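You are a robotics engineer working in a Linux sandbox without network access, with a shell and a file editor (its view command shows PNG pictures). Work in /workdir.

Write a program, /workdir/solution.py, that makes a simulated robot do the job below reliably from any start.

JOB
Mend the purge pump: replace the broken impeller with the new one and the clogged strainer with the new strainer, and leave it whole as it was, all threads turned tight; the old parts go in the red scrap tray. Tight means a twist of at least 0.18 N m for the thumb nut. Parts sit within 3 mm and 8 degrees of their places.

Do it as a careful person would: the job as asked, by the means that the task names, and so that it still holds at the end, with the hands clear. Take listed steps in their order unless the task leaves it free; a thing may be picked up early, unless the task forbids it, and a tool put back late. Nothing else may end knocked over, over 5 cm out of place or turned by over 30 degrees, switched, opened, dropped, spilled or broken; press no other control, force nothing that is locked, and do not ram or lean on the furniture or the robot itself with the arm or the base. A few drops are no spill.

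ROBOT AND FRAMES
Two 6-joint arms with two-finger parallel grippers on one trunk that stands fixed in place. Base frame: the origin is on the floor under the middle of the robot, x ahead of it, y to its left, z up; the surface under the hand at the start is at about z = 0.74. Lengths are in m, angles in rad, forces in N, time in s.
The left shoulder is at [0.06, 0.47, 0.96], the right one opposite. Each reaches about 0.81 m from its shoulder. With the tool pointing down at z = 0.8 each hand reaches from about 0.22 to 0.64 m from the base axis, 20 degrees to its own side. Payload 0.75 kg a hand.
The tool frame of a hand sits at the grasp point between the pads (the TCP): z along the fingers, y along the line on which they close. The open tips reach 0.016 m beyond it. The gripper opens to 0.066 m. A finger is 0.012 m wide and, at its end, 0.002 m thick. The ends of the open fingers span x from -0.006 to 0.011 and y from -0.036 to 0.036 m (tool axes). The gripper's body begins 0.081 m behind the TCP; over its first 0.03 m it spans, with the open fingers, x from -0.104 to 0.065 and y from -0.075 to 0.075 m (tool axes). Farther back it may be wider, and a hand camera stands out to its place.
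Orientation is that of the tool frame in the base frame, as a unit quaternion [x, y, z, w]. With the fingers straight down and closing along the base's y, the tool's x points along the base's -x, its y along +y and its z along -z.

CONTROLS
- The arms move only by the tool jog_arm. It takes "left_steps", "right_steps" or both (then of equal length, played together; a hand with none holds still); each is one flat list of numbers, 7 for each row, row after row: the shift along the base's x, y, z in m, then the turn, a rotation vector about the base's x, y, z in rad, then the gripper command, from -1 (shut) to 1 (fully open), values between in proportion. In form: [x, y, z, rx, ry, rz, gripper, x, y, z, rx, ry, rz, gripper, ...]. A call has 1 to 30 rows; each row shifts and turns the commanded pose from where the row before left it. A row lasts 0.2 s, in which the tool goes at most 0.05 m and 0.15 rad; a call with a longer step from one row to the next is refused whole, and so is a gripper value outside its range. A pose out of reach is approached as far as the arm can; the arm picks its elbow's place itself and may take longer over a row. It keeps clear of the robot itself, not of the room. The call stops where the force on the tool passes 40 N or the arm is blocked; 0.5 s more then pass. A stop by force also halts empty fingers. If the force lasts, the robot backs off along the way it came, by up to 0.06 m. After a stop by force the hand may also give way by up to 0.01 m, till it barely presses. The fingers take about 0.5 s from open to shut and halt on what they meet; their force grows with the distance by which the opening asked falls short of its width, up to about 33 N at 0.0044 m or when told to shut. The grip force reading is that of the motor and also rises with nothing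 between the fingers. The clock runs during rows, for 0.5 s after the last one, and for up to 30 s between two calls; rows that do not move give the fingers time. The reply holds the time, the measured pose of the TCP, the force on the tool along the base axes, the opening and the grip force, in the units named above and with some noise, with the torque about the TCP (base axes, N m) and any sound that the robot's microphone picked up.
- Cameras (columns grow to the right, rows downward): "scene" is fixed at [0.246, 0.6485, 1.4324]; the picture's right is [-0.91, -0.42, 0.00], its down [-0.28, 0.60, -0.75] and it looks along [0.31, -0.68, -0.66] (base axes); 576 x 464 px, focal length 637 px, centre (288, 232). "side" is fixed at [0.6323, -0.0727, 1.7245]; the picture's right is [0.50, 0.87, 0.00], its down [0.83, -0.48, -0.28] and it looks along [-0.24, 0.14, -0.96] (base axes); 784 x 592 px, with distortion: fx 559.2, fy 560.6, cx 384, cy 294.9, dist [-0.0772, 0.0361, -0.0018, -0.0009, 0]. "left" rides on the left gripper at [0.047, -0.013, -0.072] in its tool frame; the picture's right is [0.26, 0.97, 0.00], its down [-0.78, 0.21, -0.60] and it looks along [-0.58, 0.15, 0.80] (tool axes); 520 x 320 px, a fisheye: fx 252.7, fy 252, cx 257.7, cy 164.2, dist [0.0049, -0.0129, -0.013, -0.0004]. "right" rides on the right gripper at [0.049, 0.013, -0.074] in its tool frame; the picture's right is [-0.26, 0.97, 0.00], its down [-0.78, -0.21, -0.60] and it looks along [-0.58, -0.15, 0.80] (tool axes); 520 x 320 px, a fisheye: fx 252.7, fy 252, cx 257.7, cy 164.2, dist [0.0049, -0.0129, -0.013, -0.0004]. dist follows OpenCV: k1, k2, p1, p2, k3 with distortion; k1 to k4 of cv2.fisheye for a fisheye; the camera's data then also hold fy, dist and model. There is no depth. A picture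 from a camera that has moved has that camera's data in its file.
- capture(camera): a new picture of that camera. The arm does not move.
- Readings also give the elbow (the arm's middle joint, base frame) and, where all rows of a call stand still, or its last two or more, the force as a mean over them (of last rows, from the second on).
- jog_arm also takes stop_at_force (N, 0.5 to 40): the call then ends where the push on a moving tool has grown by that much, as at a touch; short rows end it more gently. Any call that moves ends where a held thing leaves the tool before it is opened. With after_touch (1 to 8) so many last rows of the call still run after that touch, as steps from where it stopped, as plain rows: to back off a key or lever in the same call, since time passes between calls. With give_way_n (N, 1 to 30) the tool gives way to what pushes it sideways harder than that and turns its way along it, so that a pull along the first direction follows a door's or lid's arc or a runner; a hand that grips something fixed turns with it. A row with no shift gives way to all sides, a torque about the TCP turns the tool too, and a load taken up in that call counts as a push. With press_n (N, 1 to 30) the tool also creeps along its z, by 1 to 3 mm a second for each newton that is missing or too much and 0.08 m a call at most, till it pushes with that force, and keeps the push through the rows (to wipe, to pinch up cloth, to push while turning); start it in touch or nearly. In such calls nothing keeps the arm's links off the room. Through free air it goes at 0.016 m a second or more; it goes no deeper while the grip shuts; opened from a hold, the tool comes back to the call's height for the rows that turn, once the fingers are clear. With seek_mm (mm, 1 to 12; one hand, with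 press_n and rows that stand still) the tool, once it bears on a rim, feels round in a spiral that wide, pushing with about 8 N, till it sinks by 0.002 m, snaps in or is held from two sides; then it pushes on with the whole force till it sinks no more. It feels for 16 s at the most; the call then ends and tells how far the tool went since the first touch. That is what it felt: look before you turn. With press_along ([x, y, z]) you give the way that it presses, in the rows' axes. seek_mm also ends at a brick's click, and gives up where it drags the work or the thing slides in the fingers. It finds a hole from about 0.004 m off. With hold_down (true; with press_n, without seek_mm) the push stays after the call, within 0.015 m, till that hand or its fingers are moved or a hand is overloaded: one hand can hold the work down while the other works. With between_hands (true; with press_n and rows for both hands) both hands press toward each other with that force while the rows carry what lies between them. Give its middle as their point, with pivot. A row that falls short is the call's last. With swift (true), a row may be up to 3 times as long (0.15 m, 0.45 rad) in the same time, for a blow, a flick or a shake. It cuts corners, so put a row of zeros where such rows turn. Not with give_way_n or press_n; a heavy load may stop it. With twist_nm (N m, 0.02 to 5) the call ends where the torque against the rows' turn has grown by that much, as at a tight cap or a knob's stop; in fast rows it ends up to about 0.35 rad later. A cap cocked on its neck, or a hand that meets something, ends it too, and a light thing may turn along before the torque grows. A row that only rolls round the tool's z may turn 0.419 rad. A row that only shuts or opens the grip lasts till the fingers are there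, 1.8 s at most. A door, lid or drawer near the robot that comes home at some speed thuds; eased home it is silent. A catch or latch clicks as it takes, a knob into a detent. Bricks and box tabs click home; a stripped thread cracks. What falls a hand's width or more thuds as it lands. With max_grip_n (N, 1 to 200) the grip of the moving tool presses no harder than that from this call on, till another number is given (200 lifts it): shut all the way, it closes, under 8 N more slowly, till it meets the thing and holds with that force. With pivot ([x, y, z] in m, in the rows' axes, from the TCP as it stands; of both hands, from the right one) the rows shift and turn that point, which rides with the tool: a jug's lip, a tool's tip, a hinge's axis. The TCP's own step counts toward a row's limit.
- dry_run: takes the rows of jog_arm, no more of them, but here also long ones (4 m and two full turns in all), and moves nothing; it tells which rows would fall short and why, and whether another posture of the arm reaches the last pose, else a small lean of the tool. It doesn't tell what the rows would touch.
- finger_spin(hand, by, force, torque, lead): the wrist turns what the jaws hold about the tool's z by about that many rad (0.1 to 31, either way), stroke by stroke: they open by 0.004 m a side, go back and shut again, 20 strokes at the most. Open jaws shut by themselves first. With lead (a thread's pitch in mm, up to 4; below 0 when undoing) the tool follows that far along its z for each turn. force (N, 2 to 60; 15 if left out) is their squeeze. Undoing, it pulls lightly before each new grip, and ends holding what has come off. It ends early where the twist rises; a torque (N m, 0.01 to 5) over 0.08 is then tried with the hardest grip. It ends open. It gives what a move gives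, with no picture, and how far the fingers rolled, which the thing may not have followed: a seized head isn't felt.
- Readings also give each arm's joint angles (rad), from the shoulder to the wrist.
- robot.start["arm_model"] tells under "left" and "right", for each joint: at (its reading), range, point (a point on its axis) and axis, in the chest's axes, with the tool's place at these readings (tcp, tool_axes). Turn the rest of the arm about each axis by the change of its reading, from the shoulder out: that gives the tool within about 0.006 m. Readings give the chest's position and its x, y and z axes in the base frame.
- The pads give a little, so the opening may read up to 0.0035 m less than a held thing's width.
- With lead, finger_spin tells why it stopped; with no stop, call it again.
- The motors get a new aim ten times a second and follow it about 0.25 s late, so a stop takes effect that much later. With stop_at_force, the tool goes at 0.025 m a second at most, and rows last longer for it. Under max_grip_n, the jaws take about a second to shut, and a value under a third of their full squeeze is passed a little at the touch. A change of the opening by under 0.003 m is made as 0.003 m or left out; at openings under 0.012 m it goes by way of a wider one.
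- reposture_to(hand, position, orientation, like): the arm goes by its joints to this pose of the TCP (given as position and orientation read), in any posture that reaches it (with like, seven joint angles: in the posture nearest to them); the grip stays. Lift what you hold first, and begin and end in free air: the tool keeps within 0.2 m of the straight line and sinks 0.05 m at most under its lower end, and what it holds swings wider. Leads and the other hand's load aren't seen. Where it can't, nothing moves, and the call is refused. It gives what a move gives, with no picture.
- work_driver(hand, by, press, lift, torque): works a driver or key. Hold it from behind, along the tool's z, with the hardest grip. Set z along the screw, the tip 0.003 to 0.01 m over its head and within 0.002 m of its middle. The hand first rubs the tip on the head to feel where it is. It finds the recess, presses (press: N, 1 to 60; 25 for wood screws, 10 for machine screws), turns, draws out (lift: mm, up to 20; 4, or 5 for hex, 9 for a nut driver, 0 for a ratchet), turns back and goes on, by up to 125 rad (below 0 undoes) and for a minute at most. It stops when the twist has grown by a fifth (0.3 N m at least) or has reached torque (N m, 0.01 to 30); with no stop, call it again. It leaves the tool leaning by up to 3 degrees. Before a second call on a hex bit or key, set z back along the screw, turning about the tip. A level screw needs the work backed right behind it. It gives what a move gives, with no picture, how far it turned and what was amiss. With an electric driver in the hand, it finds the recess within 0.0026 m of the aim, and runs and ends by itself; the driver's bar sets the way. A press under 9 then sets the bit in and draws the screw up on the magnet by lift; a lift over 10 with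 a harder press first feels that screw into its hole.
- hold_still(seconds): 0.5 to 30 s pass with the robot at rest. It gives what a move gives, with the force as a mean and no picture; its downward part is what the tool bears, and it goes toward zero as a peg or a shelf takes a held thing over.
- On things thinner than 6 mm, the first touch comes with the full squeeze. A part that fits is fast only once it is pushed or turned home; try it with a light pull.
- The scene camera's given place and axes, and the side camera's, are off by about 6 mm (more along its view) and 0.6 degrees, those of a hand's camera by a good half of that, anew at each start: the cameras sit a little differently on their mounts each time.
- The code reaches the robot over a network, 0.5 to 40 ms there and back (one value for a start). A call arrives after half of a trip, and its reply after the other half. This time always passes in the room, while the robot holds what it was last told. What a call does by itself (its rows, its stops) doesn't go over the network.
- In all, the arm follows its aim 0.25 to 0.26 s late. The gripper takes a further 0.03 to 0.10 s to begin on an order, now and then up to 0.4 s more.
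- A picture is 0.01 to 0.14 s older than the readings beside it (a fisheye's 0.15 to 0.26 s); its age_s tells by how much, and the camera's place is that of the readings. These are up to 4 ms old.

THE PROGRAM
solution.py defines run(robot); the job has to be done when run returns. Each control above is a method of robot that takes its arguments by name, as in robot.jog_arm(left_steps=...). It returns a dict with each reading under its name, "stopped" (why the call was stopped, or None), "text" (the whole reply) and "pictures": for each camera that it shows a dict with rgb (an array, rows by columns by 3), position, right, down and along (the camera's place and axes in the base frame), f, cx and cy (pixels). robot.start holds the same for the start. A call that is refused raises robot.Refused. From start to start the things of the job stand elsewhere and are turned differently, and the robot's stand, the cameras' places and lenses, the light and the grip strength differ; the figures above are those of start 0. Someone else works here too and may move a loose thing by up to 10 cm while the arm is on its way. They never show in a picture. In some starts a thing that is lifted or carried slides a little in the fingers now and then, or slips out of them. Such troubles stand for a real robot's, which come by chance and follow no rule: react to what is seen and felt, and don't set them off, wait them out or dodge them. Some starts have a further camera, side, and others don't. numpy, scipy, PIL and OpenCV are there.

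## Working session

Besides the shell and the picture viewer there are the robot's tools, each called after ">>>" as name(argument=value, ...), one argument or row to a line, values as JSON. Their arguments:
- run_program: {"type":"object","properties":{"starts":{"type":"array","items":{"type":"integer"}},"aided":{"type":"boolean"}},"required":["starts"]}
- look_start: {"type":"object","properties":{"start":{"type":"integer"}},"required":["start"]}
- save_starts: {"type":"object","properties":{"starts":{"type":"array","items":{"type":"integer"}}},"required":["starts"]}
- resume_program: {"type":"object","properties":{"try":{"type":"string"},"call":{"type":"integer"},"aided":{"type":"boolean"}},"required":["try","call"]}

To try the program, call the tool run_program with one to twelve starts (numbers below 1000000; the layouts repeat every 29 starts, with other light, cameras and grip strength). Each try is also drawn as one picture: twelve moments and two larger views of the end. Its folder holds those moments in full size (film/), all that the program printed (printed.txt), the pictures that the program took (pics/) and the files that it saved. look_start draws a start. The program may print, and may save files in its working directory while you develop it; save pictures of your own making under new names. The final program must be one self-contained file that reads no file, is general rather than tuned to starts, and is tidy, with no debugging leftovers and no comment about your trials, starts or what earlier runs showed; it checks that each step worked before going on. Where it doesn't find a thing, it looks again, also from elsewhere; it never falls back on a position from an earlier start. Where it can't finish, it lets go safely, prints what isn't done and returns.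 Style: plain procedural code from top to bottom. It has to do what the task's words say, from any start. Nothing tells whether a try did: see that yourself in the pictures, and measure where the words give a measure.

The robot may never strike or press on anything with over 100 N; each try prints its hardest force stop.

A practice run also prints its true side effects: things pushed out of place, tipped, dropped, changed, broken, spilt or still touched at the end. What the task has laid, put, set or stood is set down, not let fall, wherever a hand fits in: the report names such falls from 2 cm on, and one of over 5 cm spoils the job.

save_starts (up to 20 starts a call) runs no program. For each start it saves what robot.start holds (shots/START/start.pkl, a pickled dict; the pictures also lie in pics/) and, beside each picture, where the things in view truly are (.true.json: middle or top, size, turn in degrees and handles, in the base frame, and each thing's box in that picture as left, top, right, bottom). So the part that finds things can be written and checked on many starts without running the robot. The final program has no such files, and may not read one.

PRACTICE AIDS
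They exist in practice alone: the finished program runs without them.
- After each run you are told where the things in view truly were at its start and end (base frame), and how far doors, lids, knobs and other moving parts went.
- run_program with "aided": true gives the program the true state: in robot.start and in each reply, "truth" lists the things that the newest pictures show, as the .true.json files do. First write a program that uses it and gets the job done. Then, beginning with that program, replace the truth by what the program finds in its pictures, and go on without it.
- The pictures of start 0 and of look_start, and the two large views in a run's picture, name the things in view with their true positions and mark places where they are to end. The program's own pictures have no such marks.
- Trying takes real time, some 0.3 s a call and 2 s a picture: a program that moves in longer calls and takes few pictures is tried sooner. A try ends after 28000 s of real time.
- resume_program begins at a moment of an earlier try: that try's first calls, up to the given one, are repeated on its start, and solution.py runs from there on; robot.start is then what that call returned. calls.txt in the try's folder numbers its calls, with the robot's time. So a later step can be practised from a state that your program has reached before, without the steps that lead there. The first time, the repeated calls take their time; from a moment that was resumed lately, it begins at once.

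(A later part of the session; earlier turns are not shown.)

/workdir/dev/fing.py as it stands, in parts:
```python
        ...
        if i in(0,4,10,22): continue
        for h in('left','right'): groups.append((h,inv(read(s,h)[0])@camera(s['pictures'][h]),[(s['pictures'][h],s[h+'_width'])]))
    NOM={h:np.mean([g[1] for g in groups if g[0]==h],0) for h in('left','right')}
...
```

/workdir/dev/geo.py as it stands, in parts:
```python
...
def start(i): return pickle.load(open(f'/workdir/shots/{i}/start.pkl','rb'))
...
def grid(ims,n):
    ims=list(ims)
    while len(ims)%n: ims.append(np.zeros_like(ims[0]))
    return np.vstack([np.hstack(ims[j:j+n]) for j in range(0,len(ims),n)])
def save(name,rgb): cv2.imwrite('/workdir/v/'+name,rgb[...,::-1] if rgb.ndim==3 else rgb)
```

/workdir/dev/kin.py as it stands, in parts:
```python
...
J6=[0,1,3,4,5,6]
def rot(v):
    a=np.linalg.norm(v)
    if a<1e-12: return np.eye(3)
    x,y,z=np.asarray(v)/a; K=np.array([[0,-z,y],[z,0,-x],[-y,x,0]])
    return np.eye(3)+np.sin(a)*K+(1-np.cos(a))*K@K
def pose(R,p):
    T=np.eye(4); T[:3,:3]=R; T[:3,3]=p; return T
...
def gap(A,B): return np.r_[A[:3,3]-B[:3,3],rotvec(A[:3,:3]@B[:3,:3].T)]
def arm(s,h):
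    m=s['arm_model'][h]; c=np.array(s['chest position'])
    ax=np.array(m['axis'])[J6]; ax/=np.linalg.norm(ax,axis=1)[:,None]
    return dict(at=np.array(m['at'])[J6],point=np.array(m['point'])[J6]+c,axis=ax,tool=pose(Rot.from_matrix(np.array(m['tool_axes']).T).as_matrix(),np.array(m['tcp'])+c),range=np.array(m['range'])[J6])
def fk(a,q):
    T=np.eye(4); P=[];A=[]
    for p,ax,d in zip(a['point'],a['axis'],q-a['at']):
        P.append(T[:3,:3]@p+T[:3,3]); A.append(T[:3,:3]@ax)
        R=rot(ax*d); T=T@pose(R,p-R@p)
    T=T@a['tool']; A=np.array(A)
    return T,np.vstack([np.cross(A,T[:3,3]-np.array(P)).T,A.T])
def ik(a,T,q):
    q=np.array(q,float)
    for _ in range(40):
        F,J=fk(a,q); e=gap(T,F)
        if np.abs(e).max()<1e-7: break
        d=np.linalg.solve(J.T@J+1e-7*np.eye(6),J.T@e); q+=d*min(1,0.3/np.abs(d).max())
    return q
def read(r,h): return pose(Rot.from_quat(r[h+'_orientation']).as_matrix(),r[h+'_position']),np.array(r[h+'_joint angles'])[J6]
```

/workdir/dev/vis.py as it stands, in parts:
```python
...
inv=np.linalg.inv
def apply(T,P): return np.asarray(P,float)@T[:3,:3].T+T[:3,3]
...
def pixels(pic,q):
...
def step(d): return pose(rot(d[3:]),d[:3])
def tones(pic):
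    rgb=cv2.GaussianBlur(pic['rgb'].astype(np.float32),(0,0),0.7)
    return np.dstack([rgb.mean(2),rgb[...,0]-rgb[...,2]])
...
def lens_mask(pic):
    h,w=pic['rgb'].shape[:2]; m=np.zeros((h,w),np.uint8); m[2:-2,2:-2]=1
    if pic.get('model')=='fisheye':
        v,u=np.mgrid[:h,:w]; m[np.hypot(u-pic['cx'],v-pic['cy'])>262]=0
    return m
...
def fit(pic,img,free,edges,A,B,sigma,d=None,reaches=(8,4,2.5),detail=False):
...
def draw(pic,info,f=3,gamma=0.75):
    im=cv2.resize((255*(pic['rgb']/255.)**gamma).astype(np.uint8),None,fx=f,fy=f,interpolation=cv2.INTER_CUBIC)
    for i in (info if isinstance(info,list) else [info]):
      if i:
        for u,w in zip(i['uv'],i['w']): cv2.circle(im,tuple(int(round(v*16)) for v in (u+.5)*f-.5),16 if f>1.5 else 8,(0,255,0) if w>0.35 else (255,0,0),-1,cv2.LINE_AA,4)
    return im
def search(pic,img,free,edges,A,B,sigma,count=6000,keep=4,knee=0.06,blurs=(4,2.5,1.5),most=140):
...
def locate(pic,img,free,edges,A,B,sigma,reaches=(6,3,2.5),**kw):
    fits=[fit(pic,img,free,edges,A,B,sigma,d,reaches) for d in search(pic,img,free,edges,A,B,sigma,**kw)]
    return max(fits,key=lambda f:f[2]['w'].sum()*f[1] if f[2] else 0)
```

```bash
cd /workdir/dev; cat >> vis.py <<'E'
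# ---- fingers
MOUNT={h:pose(Rot.from_matrix([[.2566*s,-.7758,-.5764],[.9665,.2058*s,.1532*s],[0,-.5964,.8027]]).as_matrix(),[.0485,-.0128*s,-.0745]) for h,s in(('left',1),('right',-1))}
def finger_edges(hand,width):
    P,D,S=[],[],[]
    for side in(-1,1):
        lines=[((.0082,.0023,.0153),(.0142,.0152,-.0146),20,-1)]
        if (side>0)==(hand=='left') or width>0.045:
            lines+=[((-.0020,.0001,.0142),(-.0235,.0060,-.045),24,1),((.006,0,.016),(.001,0,.016),5,1)]
        for a,b,n,dark in lines:
            p=(np.linspace(a,b,n)+[0,width/2,0])*[1,side,1]
            P.append(p); D.append(np.tile((p[1]-p[0])/np.linalg.norm(p[1]-p[0]),(n,1))); S.append(np.tile([dark*side,0],(n,1)))
    return np.vstack(P),np.vstack(D),np.vstack(S)
FINGER_HULLS=[[(.008,0,.016),(.008,.002,.016),(-.0014,0,.016),(-.026,.0066,-.052),(.018,.023,-.033),(.018,.005,-.033),(.01,.007,-.066),(-.02,.007,-.066)],
 [(.0175+.0085*np.cos(a),y,-.044+.0085*np.sin(a)) for a in np.linspace(-1,2,8) for y in(.0055,.0265)]+[(.022,y,-.07) for y in(.007,.03)]+[(-.02,.007,-.066)]]
def finger_mask(pic,mount,width,margin=3):
    m=np.zeros(pic['rgb'].shape[:2],np.uint8)
    for side in(-1,1):
        for hull in FINGER_HULLS:
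            uv=pixels(pic,apply(inv(mount),(np.array(hull)+[0,width/2,0])*[1,side,1]))
            cv2.fillConvexPoly(m,cv2.convexHull(np.round(uv).astype(np.int32)),1)
    return lens_mask(pic)*(1-cv2.dilate(m,np.ones((2*margin+1,)*2,np.uint8)))
# ---- solids: (kind, x, y, half x or radius, half y, z low, z high, top paint, side paint, outlined)
PAINT={'wood':(90,255,.25,.7),'plate':(10,85,-.12,.1),'blue':(10,110,-.7,-.13),'grey':(75,220,-.25,.03),'shade':(30,74,-.2,.2),'brass':(40,255,.1,2),'knurl':(20,200,.4,2),
       'white':(100,255,-.1,.2),'any':(0,255,-2,2),'dark':(0,39,-2,2)}
def box(x,y,a,b,z0,z1,top,side,outline='tbv'): return ('box',x,y,a,b,z0,z1,top,side,outline)
def drum(x,y,r,z0,z1,top,side,outline='tbv'): return ('drum',x,y,r,r,z0,z1,top,side,outline)
def cast(solids,eye,P,ground='wood',shrink=0.0):
    d=P-eye; d[np.abs(d)<1e-9]=1e-9; near=np.full(len(P),np.inf); paint=np.tile(np.array(PAINT[ground],float),(len(P),1))
    for kind,x,y,a,b,z0,z1,top,side,_ in solids:
        o=eye[:2]-[x,y]; half=np.array([a,b])-shrink
        tz=np.sort((np.array([z0,z1-shrink])-eye[2])/d[:,2:],1)
        if kind=='box':
            t=np.sort(np.stack([(-half-o)/d[:,:2],(half-o)/d[:,:2]]),0); lo,hi=t[0].max(1),t[1].min(1)
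        else:
            dd=(d[:,:2]**2).sum(1); mid=-(d[:,:2]@o)/dd; w=mid**2-(o@o-half[0]**2)/dd; w=np.sign(w)*np.sqrt(np.abs(w)); lo,hi=mid-w,mid+w
        enter=np.maximum(lo,tz[:,0]); hit=(enter<np.minimum(hi,tz[:,1]))&(enter<near)&(enter>0)
        near[hit]=enter[hit]; paint[hit]=np.where((lo>tz[:,0])[hit,None],PAINT[side],PAINT[top])
    return near,paint
def wire(solids,eye,counts=None):
    P,D,I=[],[],[]
    def add(i,p,d):
        P.append(p); D.append(np.broadcast_to(d,p.shape)); I.append(np.full(len(p),i))
    def num(length): return counts[len(P)] if counts else int(np.clip(length/0.0025,2,60))
    def line(i,a,b):
        a,b=np.array(a),np.array(b); l=np.linalg.norm(b-a); n=num(l); add(i,a+(b-a)*(np.arange(n)[:,None]+.5)/n,(b-a)/l)
    for i,(kind,x,y,a,b,z0,z1,_,_,outline) in enumerate(solids):
        levels=[z for z,c in((z1,'t'),(z0,'b')) if c in outline]
        if kind=='box':
            posts=[(x-a,y-b),(x+a,y-b),(x+a,y+b),(x-a,y+b)]
            for z in levels:
                for k in range(4): line(i,(*posts[k-1],z),(*posts[k],z))
        else:
            for z in levels:
                t=np.linspace(0,2*np.pi,num(8*a+.015),endpoint=False)
                add(i,np.c_[x+a*np.cos(t),y+a*np.sin(t),0*t+z],np.c_[-np.sin(t),np.cos(t),0*t])
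            far=np.hypot(eye[0]-x,eye[1]-y); t=np.arctan2(eye[1]-y,eye[0]-x); w=np.arccos(min(1,a/far))
            posts=[(x+a*np.cos(t+s*w),y+a*np.sin(t+s*w)) for s in(-1,1)]
        for post in posts if 'v' in outline else []: line(i,(*post,z0),(*post,z1))
    return np.vstack(P),np.vstack(D),np.hstack(I),[len(p) for p in P]
def outline(solids,ground='wood'):
    def edges(eye):
        P,D,I,counts=wire(solids,eye)
        seen=cast(solids,eye,P,shrink=1e-4)[0]>0.999
        side=np.cross(P-eye,D); size=np.linalg.norm(side,axis=1); far=np.linalg.norm(P-eye,axis=1)
        seen&=size>0.25*far
        side*=(0.004*far/(size+1e-12))[:,None]
        a,b=cast(solids,eye,P-side,ground)[1],cast(solids,eye,P+side,ground)[1]
        sign=(b[:,::2]>a[:,1::2])*1.-(a[:,::2]>b[:,1::2])
        return P[seen],D[seen],sign[seen],I[seen],seen,counts
    return edges
def calibrate(hand,views):
    sigma=np.array([.002,.002,.0045,.005,.005,.005]); B=inv(MOUNT[hand]); d=None; obs=[]
    for pic,w in views:
        a=(pic,tones(pic),lens_mask(pic),lambda eye:finger_edges(hand,w),np.eye(4),B)
        if d is None: d=search(*a,sigma*1.4,knee=0.5,count=3000)[0]
        d,sc,info=fit(*a,sigma*4,d,(4,3,3)); obs.append((pic,finger_edges(hand,w)[0][info['ok']],info))
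    from scipy.optimize import least_squares
    f=lambda d:np.hstack([((pixels(p,apply(step(d)@B,P))-i['hit'])*i['n']).sum(1)*np.sqrt(i['w'])/0.4 for p,P,i in obs]+[d/sigma])
    d=least_squares(f,d,x_scale=sigma).x
    return inv(step(d)@B)
E
cat > ba.py <<'E'
from geo import *
from vis import *
def bundle(model,G,views,iters=4,fixed=(),reaches=(4,2.5),prior=0.002,ground='wood'):
    """views: dicts with pic, free, T (object->camera)"""
    names=[k for k in G if k not in fixed]; G=dict(G)
    for it in range(iters):
        H=np.eye(len(names))/prior**2; b=np.zeros(len(names)); sc=[]; rms=[]
        for v in views:
            p=v['pic']; mod=v.get('model',model); E=outline(mod(G),ground); sg=v.get('sigma',np.array([.01]*3+[.05]*3))
            d,s,i=fit(p,tones(p),v['free'],E,v['T'],np.eye(4),sg,reaches=reaches); v['T']=T=v['T']@step(d)
            d,s,i=fit(p,tones(p),v['free'],E,T,np.eye(4),sg*0,reaches=reaches[-1:]); v['info']=i; v['score']=s; sc.append(s)
            if s<0.25: continue
            eye=inv(T)[:3,3]; seen,counts=E(eye)[4:]
            res=lambda G,d:((pixels(p,apply(T@step(d),wire(mod(G),eye,counts)[0][seen][i['ok']]))-i['hit'])*i['n']).sum(1)*np.sqrt(i['w'])
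            r=res(G,np.zeros(6)); rms.append(np.sqrt((r**2).sum()/i['w'].sum()))
            Jd=np.array([(res(G,1e-6*e)-r)/1e-6 for e in np.eye(6)]).T; Jg=np.array([(res({**G,k:G[k]+1e-6},np.zeros(6))-r)/1e-6 for k in names]).T
            Hd=inv(Jd.T@Jd+np.diag(sg**-2.)); X=Jg.T@Jd
            H+=Jg.T@Jg-X@Hd@X.T; b+=-Jg.T@r+X@Hd@Jd.T@r
        dG=np.linalg.solve(H,b)
        for k,x in zip(names,dG): G[k]+=x
    print('score %.3f rms %.2f'%(np.mean(sc),np.mean(rms)),' '.join('%s=%.2f(%.2f)'%(k,G[k]*1000,e*1000) for k,e in zip(names,np.sqrt(np.diag(inv(H))))))
    return G
E
cat > p1.py <<'E'
from ba import *
import time
np.set_printoptions(precision=1,suppress=True,linewidth=200)
G=dict(pa=.092,pb=.055,pz=.003,ba=.08,bb=.027,bz=.046,cz0=.069,cz=.074,ca=.08,cb=.027,d1x=-.022,d1r=.013,d1t=.0115,d1z=.087,d2x=.028,d2r=.018,d2t=.0165,d2z=.089,nx=.066,nr=.013,nz0=.082,nz=.093,hr=.0028)
def model(G):
    g=type('g',(),G)
    S=[box(0,0,g.pa,g.pb,0,g.pz,'plate','plate','tb'),box(0,0,g.ba,g.bb,g.bz,g.cz0,'blue','blue','bv'),box(0,0,g.ca,g.cb,g.cz0,g.cz,'grey','shade','t'),
       drum(-.022,0,.024,0,g.bz,'any','any',''),drum(.028,0,.016,0,g.bz,'blue','blue',''),box(-.022,.04,.006,.014,.05,.063,'any','any',''),box(.022,.04,.006,.014,.05,.063,'any','any',''),
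       drum(g.d1x,0,g.d1r,g.cz,g.d1z-.0015,'grey','shade','bv'),drum(g.d1x,0,g.d1t,g.cz,g.d1z,'grey','shade','t'),drum(g.d2x,0,g.d2r,g.cz,g.d2z-.0015,'grey','shade','bv'),drum(g.d2x,0,g.d2t,g.cz,g.d2z,'grey','shade','t')]
    for s in(-1,1): S+=[drum(s*g.nx,0,g.nr,g.nz0,g.nz,'brass','knurl'),drum(s*g.nx,0,g.hr,g.nz0,g.nz+1e-5,'dark','dark','t')]
    return S
if __name__=='__main__':
  views=[]
  for st in (0,4,10,22):
    s,L=pickle.load(open(f'../runs/004_start{st}/log.pkl','rb'))
    nuts=sorted([np.array(t['centre']) for t in s['truth'] if t['name']=='thumb nut'],key=lambda c:-c[1]); b=[t for t in s['truth'] if t['name']=='purge pump body'][0]
    W=pose(rot([0,0,np.radians(b['yaw'])]),b['centre'][:2]+[.749])
    for h in('left','right'):
        M=calibrate(h,[(p,r[h+'_width']) for tag,hh,p,r in L if tag=='fing' and hh==h])
        for tag,hh,p,r in L:
            if hh==h and tag=='cap':
                T,q=read(r,h); free=finger_mask(p,M,r[h+'_width']); t=time.time()
                A,B=inv(M),inv(T)@W
                d,sc,info=locate(p,tones(p),free,outline(model(G)),A,B,[.008]*3+[.05]*3)
                views.append(dict(pic=p,free=free,T=A@step(d)@B,st=st,h=h,M=M,read=T,q=q,W=W,info=info,score=sc,arm=arm(s,h)))
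        print(st,h,np.array([v['score'] for v in views[-12:]])*100,time.time()-t)
  G=bundle(model,G,views,fixed=('pa','nx','cz'),iters=5)
  pickle.dump((G,views),open('p1.pkl','wb'))
  ims=[]
  for v in views[::16]:
    im=draw(v['pic'],v['info'],2); c=cv2.findContours(cv2.resize(v['free'],None,fx=2,fy=2),cv2.RETR_LIST,1)[0]; cv2.drawContours(im,c,-1,(0,0,255)); ims.append(im[:500,100:900])
  save('a.png',grid(ims,2))
E
time python3 p1.py
```

```text
0 left [52.3 55.9 62.4 54.4 53.5 55.9 46.  49.2 57.1 52.4 53.3 51.3] 0.30632710456848145
0 right [56.8 56.3 51.  55.5 47.3 50.1 57.  59.  52.2 47.4 53.  50. ] 0.3134782314300537
4 left [48.3 54.8 58.3 54.4 55.5 51.4 58.6 53.3 49.7 52.1 53.3 59.8] 0.331437349319458
4 right [52.5 46.8 49.5 50.2 48.  49.3 50.2 49.5 48.6 54.6 52.2 52.9] 0.3071932792663574
10 left [52.5 50.4 48.  51.9 52.8 58.7 54.7 55.6 52.5 54.6 44.9 53.2] 0.3134005069732666
10 right [56.9 52.  59.6 57.2 48.5 62.1 60.  63.1 59.4 58.1 62.2 50.6] 0.31048011779785156
22 left [56.7 53.4 50.6 53.2 64.9 50.2 54.6 48.8 55.7 55.7 49.3 50.2] 0.3041372299194336
22 right [53.4 58.9 57.2 53.  59.3 57.2 58.7 54.2 56.7 53.8 51.3 50.9] 0.3084282875061035
score 0.681 rms 0.28 pb=53.71(0.07) pz=4.60(0.09) ba=79.67(0.04) bb=27.97(0.05) bz=44.78(0.11) cz0=68.99(2.00) ca=79.71(0.03) cb=27.18(0.01) d1x=-22.00(0.02) d1r=13.33(0.02) d1t=11.48(0.02) d1z=88.78(0.05) d2x=28.93(0.02) d2r=17.45(0.02) d2t=15.75(0.02) d2z=89.07(0.04) nr=12.98(0.01) nz0=81.36(0.04) nz=92.41(0.04) hr=2.78(0.02)
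real	1m11.433s
user	1m11.513s
sys	0m0.665s
```

View /workdir/v/a.png

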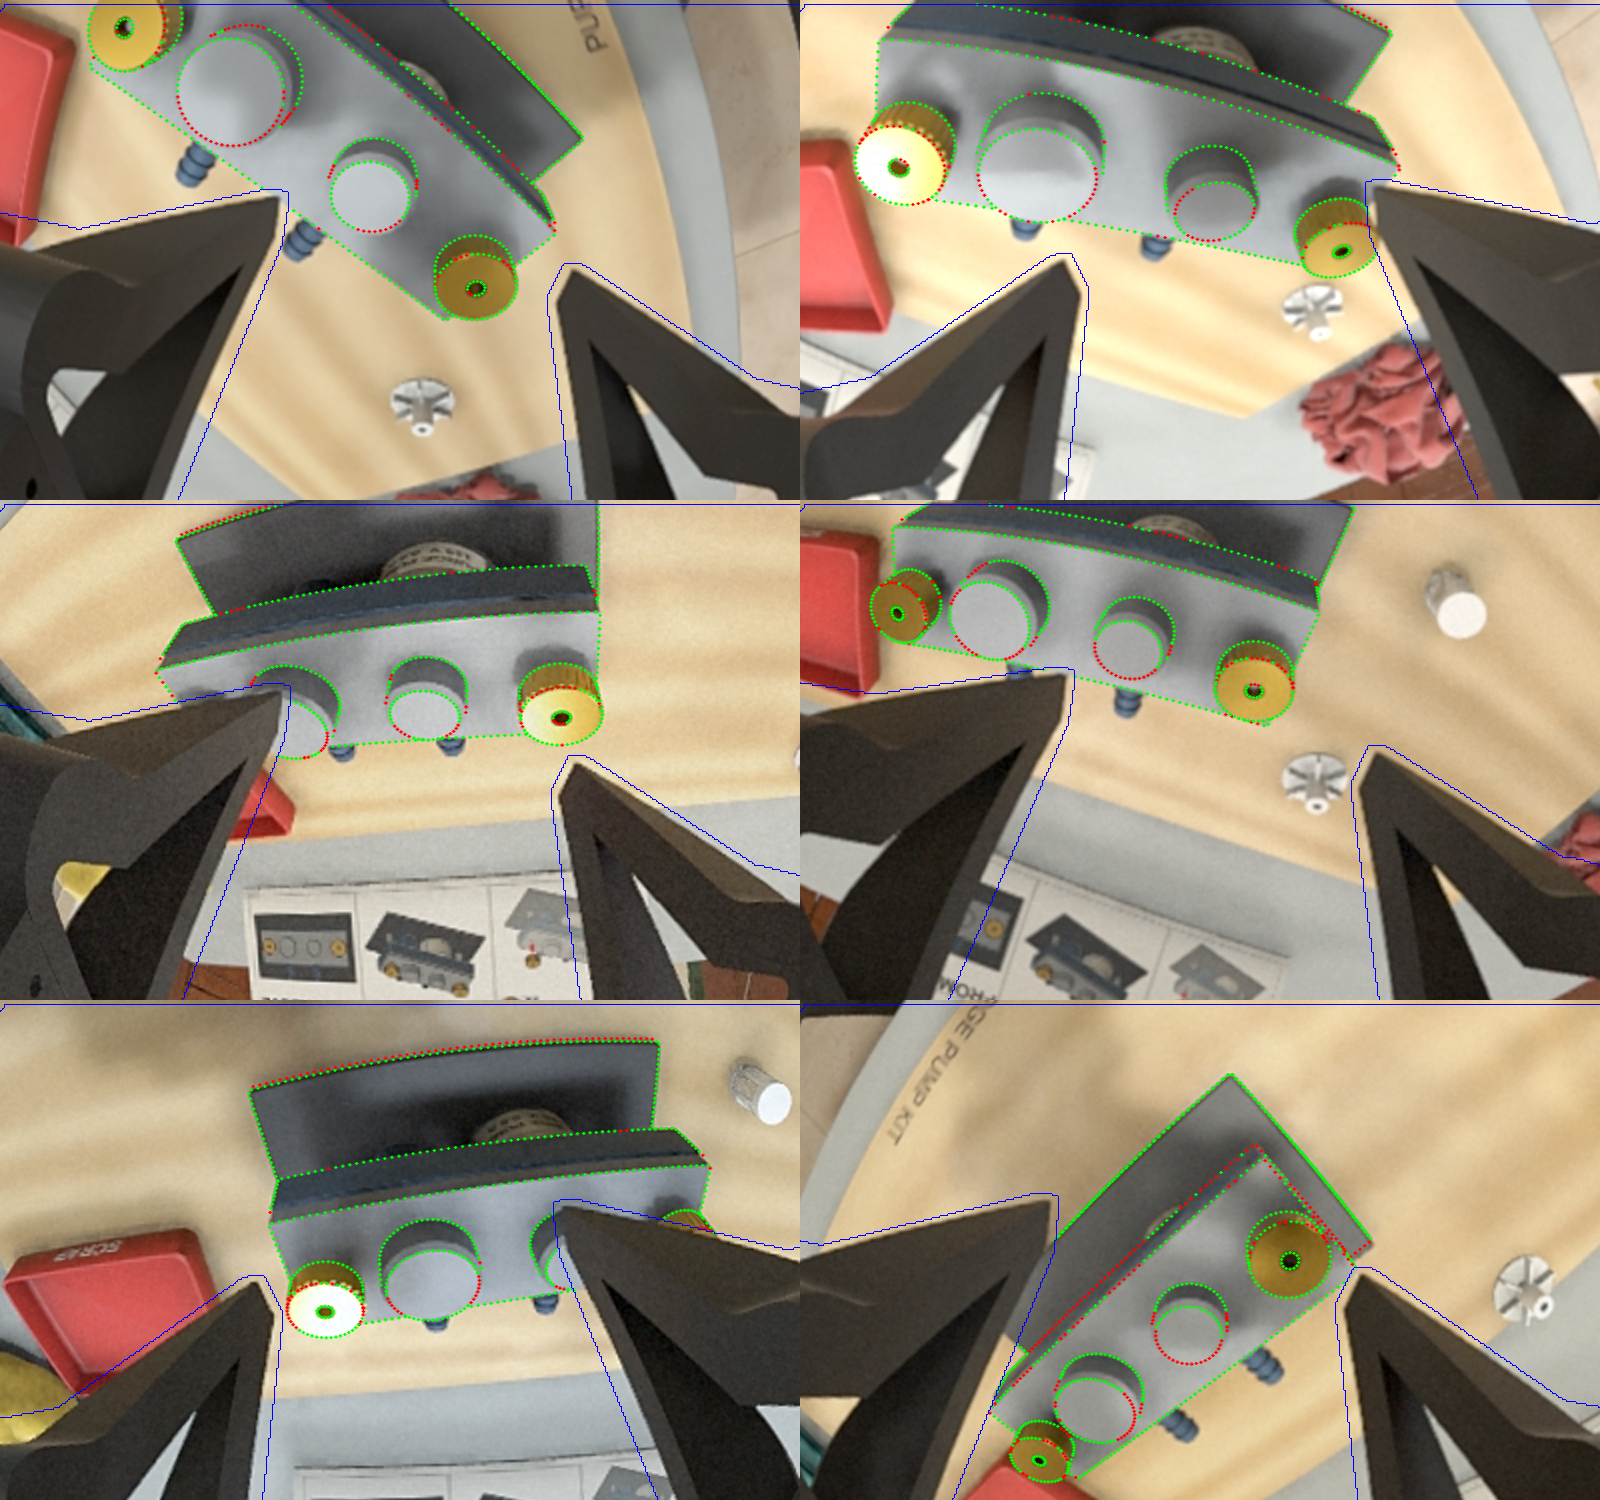

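```bash
cd /workdir/dev; python3 - <<'E'
s=open('vis.py').read()
s=s.replace("        return P[seen],D[seen],sign[seen],I[seen],seen,counts","        seen&=(a!=b).any(1)\n        return P[seen],D[seen],sign[seen],I[seen],seen,counts")
s=s.replace("side*=(0.004*far","side*=(0.0005*far")
open('vis.py','w').write(s)
E
cat > p2.py <<'E'
from p1 import *
G,views=pickle.load(open('p1.pkl','rb'))
G.update(pb=.055,pz=.003,bb=.029)
G=bundle(model,G,views,fixed=('nx','cz'),iters=6)
pickle.dump((G,views),open('p2.pkl','wb'))
E
python3 p2.py; cat > p3.py <<'E'
from p1 import *
G,views=pickle.load(open('p2.pkl','rb'))
for st in (0,4,10,22):
  for h in('left','right'):
    V=[v for v in views if v['st']==st and v['h']==h]; E=[];Q=[]
    for v in V:
        true=v['W']@inv(v['M']@v['T']); e=gap(true,v['read']); dq=ik(v['arm'],true,v['q'])-ik(v['arm'],v['read'],v['q'])
        E.append(np.r_[e,dq]*1000)
        if st==0: print(np.round(v['q']*57.3),e[:3]*1000,e[3:]*1000,dq*1000)
    print(st,h,'mean',np.mean(E,0),'\n     sd',np.std(E,0))
E
python3 p3.py
```

```text
score 0.741 rms 0.25 pa=91.31(0.07) pb=53.82(0.06) pz=7.40(0.15) ba=79.61(0.04) bb=28.28(0.04) bz=44.95(0.12) cz0=68.98(2.00) ca=79.88(0.03) cb=27.09(0.01) d1x=-21.98(0.02) d1r=13.28(0.02) d1t=11.49(0.05) d1z=89.03(0.10) d2x=29.04(0.02) d2r=17.39(0.02) d2t=15.59(0.04) d2z=89.01(0.08) nr=13.01(0.01) nz0=81.65(0.04) nz=92.48(0.04) hr=2.81(0.02)
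[ 57.  39.  62.  -2.  79. 104.] [ 2.4  1.3 -1.7] [ 42.5 -37.7  11.6] [ 15.4  16.4 -21.7 -54.8  23.1  36.4]
[62. 29. 78. -8. 71. 66.] [ 3.4  1.3 -1.2] [ 24.6 -30.    6.4] [  8.1   9.6  -8.5 -40.2  10.5  24.6]
[58. 29. 78. -2. 71. 37.] [ 2.7  1.9 -2.3] [ 25.3 -31.6   7.1] [  9.8   5.9  -0.5 -43.4   1.   29.5]
[60. 43. 52. -4. 85. 94.] [ 3.1  1.2 -1.7] [ 35.4 -33.8   9.8] [ 11.   18.8 -25.8 -46.5  23.3  22.7]
[ 56.  39.  59.   3.  83. 100.] [ 2.2  1.  -2. ] [ 44.8 -37.6  11.3] [ 16.4  16.8 -24.5 -55.9  22.8  36.4]
[59. 37. 65. -1. 77. 20.] [ 2.7  1.8 -2.2] [ 24.5 -32.3   8.2] [  9.3   4.9  -0.6 -41.7   1.1  25.9]
[58. 39. 56. -5. 78. 39.] [ 1.7  0.9 -1.5] [ 26.8 -33.1   5.9] [ 12.2   6.9  -4.5 -45.    5.3  21.6]
[ 65.  44.  55. -10.  61.  29.] [ 2.9  0.7 -2.6] [ 22.7 -24.2   9.5] [  6.5  15.7 -19.1 -38.3  17.3  20.6]
[60. 37. 61.  1. 83. 91.] [ 3.1  1.2 -1.9] [ 35.5 -33.6  11.8] [ 11.4  15.3 -20.2 -46.4  19.   29.7]
[ 61.  34.  68. -13.  83. 108.] [ 2.8  0.4 -0.1] [ 31.5 -38.5   9.4] [ 12.8  14.9 -16.6 -46.2  18.9  28.4]
[ 64.  39.  55. -11.  78.  54.] [ 3.   0.9 -1.3] [ 24.2 -32.3  14.5] [  9.2  13.3 -14.7 -42.7  14.6  24.6]
[ 64.  45.  51. -18.  90. 109.] [3.1 0.2 0.4] [ 34.3 -40.5  16.4] [ 11.4  26.2 -37.7 -48.   33.8  22.8]
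0 left mean [  2.8   1.1  -1.5  31.  -33.8  10.2  11.1  13.7 -16.2 -45.8  15.9  26.9] 
     sd [ 0.5  0.5  0.8  7.2  4.2  3.   2.7  5.8 10.7  5.1  9.5  5.1]
[ 59.  28.  77. -21.  64.  65.] [-3.6  1.3  1.1] [ 43.3  11.  -25.5] [ -2.2 -18.6  25.1  23.7 -30.7  29.3]
[59. 30. 73. -7. 58. 22.] [-2.8  0.5  3. ] [ 43.6  22.8 -29.2] [ -6.8 -20.9  28.1  36.2 -31.5  18.3]
[59. 23. 86. -3. 51. 11.] [-1.5  1.5  4. ] [ 44.   21.2 -27.4] [ -7.9 -16.2  17.6  40.  -27.6   8.1]
[65. 45. 47. -4. 81. 34.] [-3.3  1.6  2.9] [ 39.4  20.2 -23.3] [ -4.8 -27.9  42.5  32.2 -40.8  19.9]
[58. 33. 78.  2. 51. -2.] [-1.3  1.3  4. ] [ 47.1  16.6 -30. ] [ -7.4 -20.5  30.2  40.6 -40.6   6.7]
[ 63.  43.  53. -12.  75.  53.] [-3.7  1.7  2.1] [ 39.3  12.  -23.2] [ -1.1 -24.7  37.8  22.8 -38.3  28.2]
[ 54.  35.  72.   5.  66. -25.] [-1.8  2.2  3.3] [ 44.4  14.8 -29.2] [ -8.  -20.3  29.2  40.5 -36.7   5.5]
[50. 37. 65.  1. 78. 11.] [-2.1  1.7  2.1] [ 47.5   6.2 -28.4] [ -8.1 -27.7  43.2  36.  -48.3  11.4]
[ 59.  40.  61.   5.  70. -24.] [-2.6  1.1  3.8] [ 45.4  18.3 -26.4] [ -7.6 -29.3  45.8  40.1 -46.7   5.8]
[ 57.  39.  64. -10.  73.  62.] [-3.5  2.2  1.8] [ 40.3   3.  -29.1] [ -0.1 -23.4  35.4  20.  -39.9  31.7]
[61. 31. 77. -4. 58. 16.] [-2.1  2.   3.8] [ 39.4  27.  -29.8] [ -8.1 -14.1  13.5  41.8 -20.6  10.2]
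[54. 26. 84. -0. 52.  2.] [-1.3  1.1  3.5] [ 48.   16.1 -30.2] [ -8.7 -19.3  26.7  41.5 -36.9   7.2]
0 right mean [ -2.5   1.5   3.   43.5  15.8 -27.6  -5.9 -21.9  31.3  34.6 -36.5  15.2] 
     sd [0.9 0.5 0.9 3.1 6.6 2.4 2.9 4.6 9.6 7.7 7.5 9.5]
4 left mean [ -1.7  -3.1   1.9 -22.3 -14.7 -26.    4.1 -16.7  25.7   3.9 -37.4 -21.2] 
     sd [ 0.8  0.4  0.7  4.   5.8  3.3  3.   5.  10.2  7.4  8.9  6.4]
4 right mean [ -3.2   1.9   0.7  35.1   3.6 -21.2   0.2 -20.7  34.4  17.8 -39.5  22.6] 
     sd [ 0.5  0.7  0.6  3.4  5.2  2.3  1.1  5.8 11.5  4.1  8.9  3.9]
10 left mean [ -2.7   0.3   0.  -38.7  24.6  10.7 -11.4 -21.5  36.3  43.4 -33.3  -5.3] 
     sd [1.  0.9 1.1 4.8 6.6 5.  1.8 3.8 7.4 4.1 5.2 4.2]
10 right mean [ -2.3   0.4   0.2  41.3   7.1 -37.5  -5.7 -25.9  46.5  26.8 -48.1  28.9] 
     sd [ 0.8  0.7  0.6  2.2  6.6  4.1  2.   5.3 10.9  4.3  8.7  4.8]
22 left mean [  0.5   7.2   0.1  -0.   35.   42.4 -18.5  -1.7   0.1  28.1  25.9  15.4] 
     sd [0.6 1.  1.  4.5 7.  5.9 2.6 4.5 8.4 6.4 6.9 4.8]
22 right mean [  0.6   1.4  -0.7 -23.8 -39.7  -9.1  17.8   6.7  -5.1 -54.3   0.3  37. ] 
     sd [0.8 0.7 1.4 5.7 6.4 4.9 2.  3.8 7.6 3.8 6.6 2.5]
```

```bash
cd /workdir/dev; sed -i "s/box(0,0,g.pa,g.pb,0,g.pz/box(0,0,g.pa,g.pb,g.pz0,g.pz/" p1.py; sed -i "s/G.update(pb=.055,pz=.003,bb=.029)/G.update(pb=.055,pz0=.003,pz=.007,bb=.0285)/" p2.py; python3 p2.py; cat > p3.py <<'E'
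from p1 import *
G,views=pickle.load(open('p2.pkl','rb'))
def feats(v,kinds):
    q=v['q']; T,J=fk(v['arm'],q); R=T[:3,:3]; F=[]
    if 'j' in kinds: F.append(J*0.03)
    if 'p' in kinds: F.append(np.eye(6)[:,[0,1,2,5]]*[.001,.001,.001,.005])
    if 'w' in kinds: F.append(np.eye(6)*([.003]*3+[.03]*3))
    if 't' in kinds: F.append(np.kron(np.eye(2),R)*([.002]*3+[.03]*3))
    if 'g' in kinds: 
        tau=-(J[2]+np.cross(J[3:].T,-0.1*R[:,2])[:,2]); F.append(J*tau*0.05)
    if 'b' in kinds:
        tau=-(J[2]+np.cross(J[3:].T,-0.1*R[:,2]-0.01*R[:,0])[:,2]); F.append(J*np.tanh(tau/.003)*0.005)
    if 'd' in kinds: F.append(J*v['dir']*.003)
    return np.hstack(F)
wt=1/np.array([.0005]*3+[.003]*3)
for kinds in ('w','tp','jp','wt','jtp','jwt','jgp','jgtp','jgtbp','jgtdp'):
  R=[]
  for st in (0,4,10,22):
   for h in('left','right'):
    V=[v for v in views if v['st']==st and v['h']==h]
    for a,b in zip(V[:1]+V,V): b['dir']=np.sign(b['q']-a['q'])
    E=[gap(v['W']@inv(v['M']@v['T']),v['read']) for v in V]; F=[feats(v,kinds) for v in V]
    for k in range(len(V)):
        A=np.vstack([f*wt[:,None] for i,f in enumerate(F) if i!=k]); b=np.hstack([e*wt for i,e in enumerate(E) if i!=k])
        x=np.linalg.solve(A.T@A+np.eye(A.shape[1]),A.T@b); R.append(E[k]-F[k]@x)
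    if kinds=='jtp': print('   ',x[:6]*30,x[10:]*([2]*3+[30]*3))
  print(kinds,np.round(np.std(R,0)*1000,2).tolist(),np.abs(R).max(0)*1000)
E
python3 p3.py
```

```text
score 0.747 rms 0.24 pa=91.36(0.06) pb=54.40(0.06) pz=7.25(0.14) ba=79.48(0.04) bb=28.43(0.04) bz=45.46(0.12) cz0=68.97(2.00) ca=79.87(0.03) cb=27.09(0.01) d1x=-21.97(0.02) d1r=13.27(0.02) d1t=11.47(0.05) d1z=89.01(0.10) d2x=29.04(0.02) d2r=17.38(0.02) d2t=15.56(0.04) d2z=88.99(0.08) nr=13.01(0.01) nz0=81.65(0.04) nz=92.51(0.03) hr=2.80(0.02) pz0=4.21(0.34)
w [0.8, 0.76, 1.0, 4.75, 5.45, 4.43] [ 2.   1.9  2.6 14.7 11.7 10.9]
tp [0.68, 0.67, 1.01, 14.95, 15.65, 5.68] [ 2.   1.8  2.7 42.8 39.6 15.9]
jp [0.58, 0.57, 0.45, 3.95, 3.44, 2.61] [1.6 1.8 1.2 9.6 8.5 8.9]
wt [0.67, 0.66, 1.02, 3.08, 3.74, 4.55] [ 2.1  1.8  2.7  9.1  9.9 13.1]
    [  6.5   7.5  -5.2 -38.8  13.4   9.9] [ 0.6  0.  -0.   2.1 -8.5 -9.9]
    [ -5.3  -5.2  -3.   33.2 -10.6   8.3] [ 0.9 -0.1  0.2 -3.4 -9.2  8.3]
    [  6.5  -5.7   5.1   1.5 -21.5  -7.9] [ 0.5  0.5 -0.1  3.2 -6.5  7.9]
    [ -4.3 -11.1  15.5  22.1 -29.8   6.5] [ 1.3  0.5 -0.   1.1 -4.   6.5]
    [-12.5  -4.7   3.6  48.3 -11.6  -5.5] [ 0.6  1.1 -0.3  2.4 -7.4  5.6]
    [ -3.2  -8.1  16.9  27.2 -25.9  14. ] [ -0.3  -0.8  -1.5  -3.2 -10.5  14. ]
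    [-15.2   4.4 -10.9  27.9  38.1   9.8] [-0.   0.4 -0.7  4.6 -7.4 -9.8]
    [ 16.7  10.6 -11.7 -50.6   4.1  16.3] [ 0.6 -0.2 -0.6  0.2 -4.3 16.3]
jtp [0.59, 0.48, 0.43, 2.59, 2.74, 2.43] [1.9 1.3 1.2 6.9 6.6 8.3]
jwt [0.51, 0.46, 0.45, 2.61, 2.75, 2.35] [1.7 1.3 1.3 6.4 6.8 7.7]
jgp [0.59, 0.55, 0.46, 3.89, 3.34, 2.64] [1.5 1.7 1.3 9.9 8.3 8.9]
jgtp [0.59, 0.5, 0.46, 2.54, 2.72, 2.41] [1.9 1.4 1.3 7.3 6.8 8.3]
jgtbp [0.59, 0.51, 0.46, 2.52, 2.6, 2.42] [1.7 1.4 1.4 7.8 6.3 8.3]
jgtdp [0.52, 0.44, 0.49, 2.62, 2.55, 2.37] [1.5 1.4 1.2 7.8 6.9 8.6]
```

```bash
cd /workdir/dev; cat > mot.py <<'E'
from vis import *
from types import SimpleNamespace
import pickle
HANDS=('left','right'); SIDE={'left':1,'right':-1}
DOWN=np.diag([-1.,1,-1]); OPEN=0.066; BOARD=0.749
PLAY=np.array([.003,.0155,.009,.003,.005,.004])
st=SimpleNamespace(); arms={}
def grip_value(w): return float(np.clip(2*w/OPEN-1,-1,1))
def call(name,**kw):
    r=getattr(st.robot,name)(**kw)
    if 'left_position' in r: st.reply=r
    return r
def joints(h): return np.array(st.reply[h+'_joint angles'])[J6]
def width(h): return st.reply[h+'_width']
def errors(h): return st.x[12*HANDS.index(h):][:12]
def tool(h,q=None):
    e=errors(h); return fk(arms[h].model,(joints(h) if q is None else q)+e[:6])[0]@step(e[6:])
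def solve(h,T,q):
    e=errors(h); return ik(arms[h].model,T@inv(step(e[6:])),q+e[:6])-e[:6]
def setup(robot):
    st.robot=robot; st.reply=robot.start
    st.x=np.zeros(27); st.P=np.diag(np.array(([.02,.015,.02,.04,.04,.03]+[.001]*3+[.006]*3)*2+[.03,.03,.2])**2)
    for i,h in enumerate(HANDS):
        arms[h]=SimpleNamespace(model=arm(robot.start,h),lead=np.zeros(6),grip=OPEN,mount=MOUNT[h])
        H=np.zeros((3,27)); H[:,12*i:12*i+6]=fk(arms[h].model,np.array([.9,.7,1.1,0,1.35,0]))[1][:3]
        kalman(H,np.zeros(3),[.004]*3)
def kalman(H,e,sd):
    K=st.P@H.T@inv(H@st.P@H.T+np.diag(np.square(sd))); st.x=st.x+K@e; st.P=st.P-K@H@st.P
def pump(): return pose(rot([0,0,st.x[26]]),[st.x[24],st.x[25],BOARD])
def line(A,B,speed):
    e=gap(B,A); n=int(max(1,np.ceil(np.linalg.norm(e[:3])/(0.2*speed)),np.ceil(np.linalg.norm(e[3:])/0.11)))
    return [pose(rot(e[3:]*k/n)@A[:3,:3],A[:3,3]+e[:3]*k/n) for k in range(1,n+1)]
def move(h,*targets,speed=0.15,grip=None,rest=0,free=True,**kw):
    a=arms[h]; q0=q=joints(h); T=tool(h); lead=a.lead
    if grip is not None: a.grip=grip
    aims=[q+lead]
    for B in targets:
        for W in line(T,B,speed):
            nq=solve(h,W,q); new=np.where(np.abs(nq-q)>(0.0008 if len(targets)==1 and np.allclose(W,B) and len(aims)==1 else 1e-4),np.sign(nq-q)*PLAY,lead)
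            if len(aims)==1 and np.abs(new-lead).max()>0.01: aims.append(q+new)
            q,lead=nq,new; aims.append(q+lead)
        T=B
    poses=[fk(a.model,x)[0] for x in aims]; rows=[]
    for A,B in zip(poses,poses[1:]):
        e=gap(B,A); n=int(max(1,np.ceil(np.linalg.norm(e[:3])/0.049),np.ceil(np.linalg.norm(e[3:])/0.149))); rows+=[e/n]*n
    r=jog(h,rows+[np.zeros(6)]*rest,**kw)
    left=q+lead-joints(h)
    if r['stopped']: a.lead=np.zeros(6); print('STOP',r['stopped'])
    elif free: a.lead=np.where(np.abs(joints(h)-q0)>0.004,lead,np.clip(left,-PLAY,PLAY))
    else: a.lead=left
    return r
def jog(h,rows,**kw):
    for k in range(0,len(rows),30):
        r=call('jog_arm',**{h+'_steps':[float(v) for e in rows[k:k+30] for v in (*e[:6],grip_value(e[6] if len(e)>6 else arms[h].grip))]},**kw)
        if 'reach' in r['text']: print([l for l in r['text'].split('\n') if 'reach' in l])
        if r['stopped']: break
    return r
def jaws(h,w,**kw):
    arms[h].grip=w; return jog(h,[np.zeros(6)]*2,**kw)
def settle(h,T,tol=0.0007,tries=5):
    out=[]
    for k in range(tries+1):
        e=gap(T,tool(h)); out.append(np.round(e*1000,1).tolist())
        if k==tries or np.hypot(*e[:2])<tol and abs(e[2])<2*tol and np.linalg.norm(e[3:])<0.012: break
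        move(h,T)
    print('settle',out)
def capture(cam): return call('capture',camera=cam)['pictures'][cam]
def look(h,solids,sigma=None,name='pump'):
    a=arms[h]; pic=capture(h); T=tool(h); A,B=inv(a.mount),inv(T)@pump()
    d,score,info=locate(pic,tones(pic),finger_mask(pic,a.mount,width(h)),outline(solids),A,B,sigma or [.004]*3+[.02]*3)
    rel=step(d)@B
    st.n=getattr(st,'n',0)+1; cv2.imwrite(f'look{st.n:03d}_{name}.jpg',draw(pic,info,2)[...,::-1])
    e=gap(pump()@inv(rel),T); i=12*HANDS.index(h)
    H=np.zeros((6,27)); H[:,i:i+6]=fk(a.model,joints(h)+errors(h)[:6])[1]; H[:,i+6:i+12]=np.kron(np.eye(2),T[:3,:3])
    H[0,24]=H[1,25]=H[5,26]=-1; H[:3,26]=-np.cross([0,0,1],T[:3,3]-pump()[:3,3])
    st.P[24:,24:]+=np.diag([.0005,.0005,.003])**2
    kalman(H,e,[.0006]*3+[.003]*3)
    print('look',st.n,h,'score %.2f'%score,'innov',np.round(e*1000,1),'pump',np.round(st.x[24:26],4),round(np.degrees(st.x[26]),2),'tool in pump',np.round(inv(rel)[:3,3]*1000,1))
    return tool(h)@rel
def at(x,y,z,yaw=0.,lean=0.): return pose(rot([0,0,yaw])@rot([0,-lean,0])@DOWN,[x,y,z])
def brief(r,h):
    skip=('joint angles','elbow','chest','orientation','right_' if h=='left' else 'left_')
    print('  >',' | '.join(l for l in r['text'].split('\n') if not any(k in l for k in skip)),'q',r.get(h+'_joint angles'))
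class Recorder:
    def __init__(s,robot): s.robot=robot; s.start=robot.start; s.Refused=robot.Refused; s.log=[]
    def __getattr__(s,name):
        def f(**kw):
            r=getattr(s.robot,name)(**kw); s.log.append((name,kw,r)); return r
        return f
E
cd ..; cat > solution.py <<'E'
import sys; sys.path.insert(0,'/workdir/dev')
from mot import *
from p1 import model
G=pickle.load(open('/workdir/dev/p2.pkl','rb'))[0]
def run(robot):
    robot=Recorder(robot)
    try: main(robot)
    finally: pickle.dump((robot.start,robot.log,{k:v for k,v in vars(st).items() if k!='robot'},arms),open('log.pkl','wb'))
def main(robot):
    setup(robot)
    b=[t for t in robot.start['truth'] if t['name']=='purge pump body'][0]
    st.x[24:]=*b['centre'][:2],np.radians(b['yaw'])
    for h in HANDS: move(h,at(.28,.42*SIDE[h],1.0))
    S=model(G)
    for h in HANDS:
        sg=SIDE[h]
        move(h,at(.38,st.x[25]+sg*.17,.92),rest=1); V=[]
        for w in (OPEN,.03,.012):
            jaws(h,w); V.append((capture(h),width(h)))
        arms[h].mount=calibrate(h,V)
        move(h,pump()@at(-sg*.04,-.03,.17,np.pi/2),grip=OPEN,rest=1); look(h,S,[.008]*3+[.05]*3)
        move(h,pump()@at(-sg*.05,-.02,.15,np.pi/2-sg*1.0),rest=1); look(h,S)
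        yaw=np.pi/2+(0 if sg>0 else 0.75)
        move(h,pump()@at(-sg*.066,0,.125,yaw),grip=.04,rest=1); W=look(h,S)
        settle(h,W@at(-sg*.066,0,.115,yaw)); 
        move(h,W@at(-sg*.066,0,.095,yaw),speed=.03); settle(h,W@at(-sg*.066,0,.095,yaw)); W=look(h,S)
        brief(st.reply,h)
        for by in (-1.5,-3,-6.3,-12,-31,-31,-31):
            r=call('finger_spin',hand=h,by=by,force=25,lead=-1.0); brief(r,h)
            q=call('capture',camera=h); print([(t['name'],t['centre'],t['yaw'],t['tilt']) for t in q['truth'] if t['name'] in('thumb nut','purge pump body')],np.round((inv(pump())@tool(h))[:3,3]*1000,1))
            if 'off' in r['text'] or width(h)<.027: break
        arms[h].grip=0 if width(h)<.027 else width(h); arms[h].lead=np.zeros(6)
        T=tool(h); T[2,3]+=.03; brief(move(h,T,speed=.03,rest=1),h); capture(h); capture('scene')
        move(h,at(.28,.42*sg,1.0)); capture(h)
E
```

```text
(no output)
```

>>> run_program(
  starts=[0],
  aided=true,
)

```text
start 0: the program ran to its end; ended at 197 s after 66 calls; force stops 1, the hardest at 40 N; side effects: pp nut0 is still touched; picture: runs/005_start0/film.png
truly, at the start (base frame, m): purge pump body middle [0.377, 0.006, 0.793], turned -70.0 degrees; new impeller middle [0.442, 0.201, 0.762], turned -112.0 degrees; new strainer middle [0.416, -0.16, 0.763], turned -87.0 degrees; pump cover middle [0.377, 0.006, 0.826], turned -70.0 degrees; thumb nut middle [0.355, 0.068, 0.832], turned -70.0 degrees; thumb nut middle [0.399, -0.056, 0.832], turned -70.0 degrees; red scrap tray top [0.557, -0.109, 0.753], turned 28.0 degrees; purge pump parts board middle [0.43, -0.02, 0.744], turned -90.0 degrees; red scrap tray middle [0.557, -0.109, 0.761], turned 28.0 degrees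; folded teal t-shirt middle [0.373, -0.458, 0.771], turned -89.0 degrees; folded teal t-shirt middle [0.367, -0.452, 0.75], turned -91.0 degrees; red long-sleeved top middle [0.5, 0.398, 0.768], its own corners (two of the hem, then the upper outer ends) [[0.513, 0.314, 0.744], [0.469, 0.323, 0.741], [0.427, 0.402, 0.755], [0.498, 0.458, 0.755]], the middle of its top edge [0.419, 0.419, 0.753], 15% lying open
truly, at the end (base frame, m): purge pump body middle [0.345, 0.003, 0.793], turned -86.0 degrees; new impeller middle [0.448, 0.209, 0.762], turned -112.0 degrees; new strainer middle [0.424, -0.153, 0.763], turned -87.0 degrees; pump cover middle [0.345, 0.003, 0.826], turned -86.0 degrees; thumb nut middle [0.34, 0.069, 0.833], turned 54.0 degrees; thumb nut middle [0.349, -0.063, 0.832], turned -75.0 degrees; red scrap tray top [0.564, -0.101, 0.753], turned 28.0 degrees; purge pump parts board middle [0.437, -0.012, 0.744], turned -90.0 degrees; red scrap tray middle [0.564, -0.101, 0.761], turned 28.0 degrees; folded teal t-shirt middle [0.373, -0.458, 0.771], turned -89.0 degrees; folded teal t-shirt middle [0.367, -0.452, 0.75], turned -91.0 degrees; red long-sleeved top middle [0.5, 0.398, 0.768], its own corners (two of the hem, then the upper outer ends) [[0.513, 0.314, 0.744], [0.469, 0.323, 0.741], [0.427, 0.402, 0.755], [0.498, 0.458, 0.755]], the middle of its top edge [0.419, 0.419, 0.753], 15% lying open; yellow t-shirt middle [0.594, -0.445, 0.769], its own corners (two of the hem, then the upper outer ends) [[0.642, -0.465, 0.742], [0.576, -0.459, 0.741], [0.508, -0.465, 0.741], [0.659, -0.407, 0.741]], the middle of its top edge [0.539, -0.43, 0.762], 20% lying open; purge pump leaflet middle [0.804, -0.003, 0.873], turned -99.0 degrees
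2 tool in pump [ 61.9 -35.1 170. ]
['right hand out of reach, approached as far as the arm can: row 8 (row 8: the arm would meet the other arm; short by 0.003 m and 0.105 rad)']
look 6 right score 0.72 innov [-1.   1.1  1.3  6.4 -2.6  1.3] pump [0.4 0. ] -69.78 tool in pump [ 53.4 -27.5 157.8]
look 7 right score 0.65 innov [-0.2  2.  -0.8 -1.2  2.2 -0.9] pump [0.4 0. ] -70.39 tool in pump [ 65.9   0.5 124.9]
settle [[-0.4, -0.2, -9.9, -10.2, -2.3, -0.4], [0.8, -1.3, 1.1, 4.5, 3.4, 2.4], [-1.0, 0.1, 1.1, -0.3, -2.8, -5.7], [0.1, -0.3, 0.6, -0.3, -2.7, 2.3]]
settle [[1.0, 1.1, -1.4, 1.1, -2.7, -1.1], [-1.9, -2.1, -1.0, -7.3, 12.6, -2.2], [2.2, 0.6, 1.2, 7.5, -9.0, -2.8], [-1.1, 0.2, 0.4, -2.1, -0.1, 5.9], [1.5, 1.2, 0.4, 9.7, -4.7, -8.2], [-0.7, -1.0, -0.6, -7.5, 4.2, 5.8]]
look 8 right score 0.66 innov [-1.1  1.6 -0.5 -2.7  2.2  3.1] pump [0.4 0. ] -70.62 tool in pump [64.   0.4 95.7]
  > time: 153.2 | right_position: [0.394, -0.0391, 0.8429] | right_wrist_force: [7.8, 12.3, -2.1] | right_ft_torque: [-0.12, 0.08, 0.03] | right_width: 0.04 | right_gripper_force: 0.0 | right joints allow a turn about the tool's z of: [3.142, -0.175] | stops so far: 1, the hardest at 40 N q [0.925, 0.813, 0.0, 1.03, -0.038, 1.314, -0.171]
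  > time: 193.6 | right_position: [0.4056, -0.0482, 0.8442] | right_wrist_force: [0.5, -2.3, 0.7] | right_ft_torque: [-0.09, 0.2, -0.1] | right_width: 0.023 | right_gripper_force: 23.3 | stops so far: 1, the hardest at 40 N | fingers rolled: -0.035 | strokes: 3 | stopped: the arm has no room for the strokes q [0.892, 0.798, 0.0, 1.054, -0.024, 1.286, -0.871]
[('purge pump body', [0.376, 0.023, 0.793], -66.0, 0), ('thumb nut', [0.35, 0.084, 0.833], 58.0, 0), ('thumb nut', [0.403, -0.037, 0.832], -63.0, 0)] [76.6  8.9 97.3]
['right hand out of reach, approached as far as the arm can: row 1 (row 1: the arm would meet the other arm; short by 0.006 m and 0.017 rad)']
  > time: 194.9 | right_position: [0.4056, -0.0482, 0.8442] | right_wrist_force: [2.9, 2.3, -1.8] | right_ft_torque: [-0.28, 0.01, 0.0] | right_width: 0.023 | right_gripper_force: 32.9 | right hand out of reach, approached as far as the arm can: row 1 (row 1: the arm would meet the other arm; short by 0.006 m and 0.017 rad) | right joints allow a turn about the tool's z of: [0.0, -0.175] | stops so far: 1, the hardest at 40 N q [0.892, 0.798, 0.0, 1.054, -0.023, 1.286, -0.874]
STOP stopped in row 6 (right hand): the held thing left the tool; the commanded pose is now the measured one
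```

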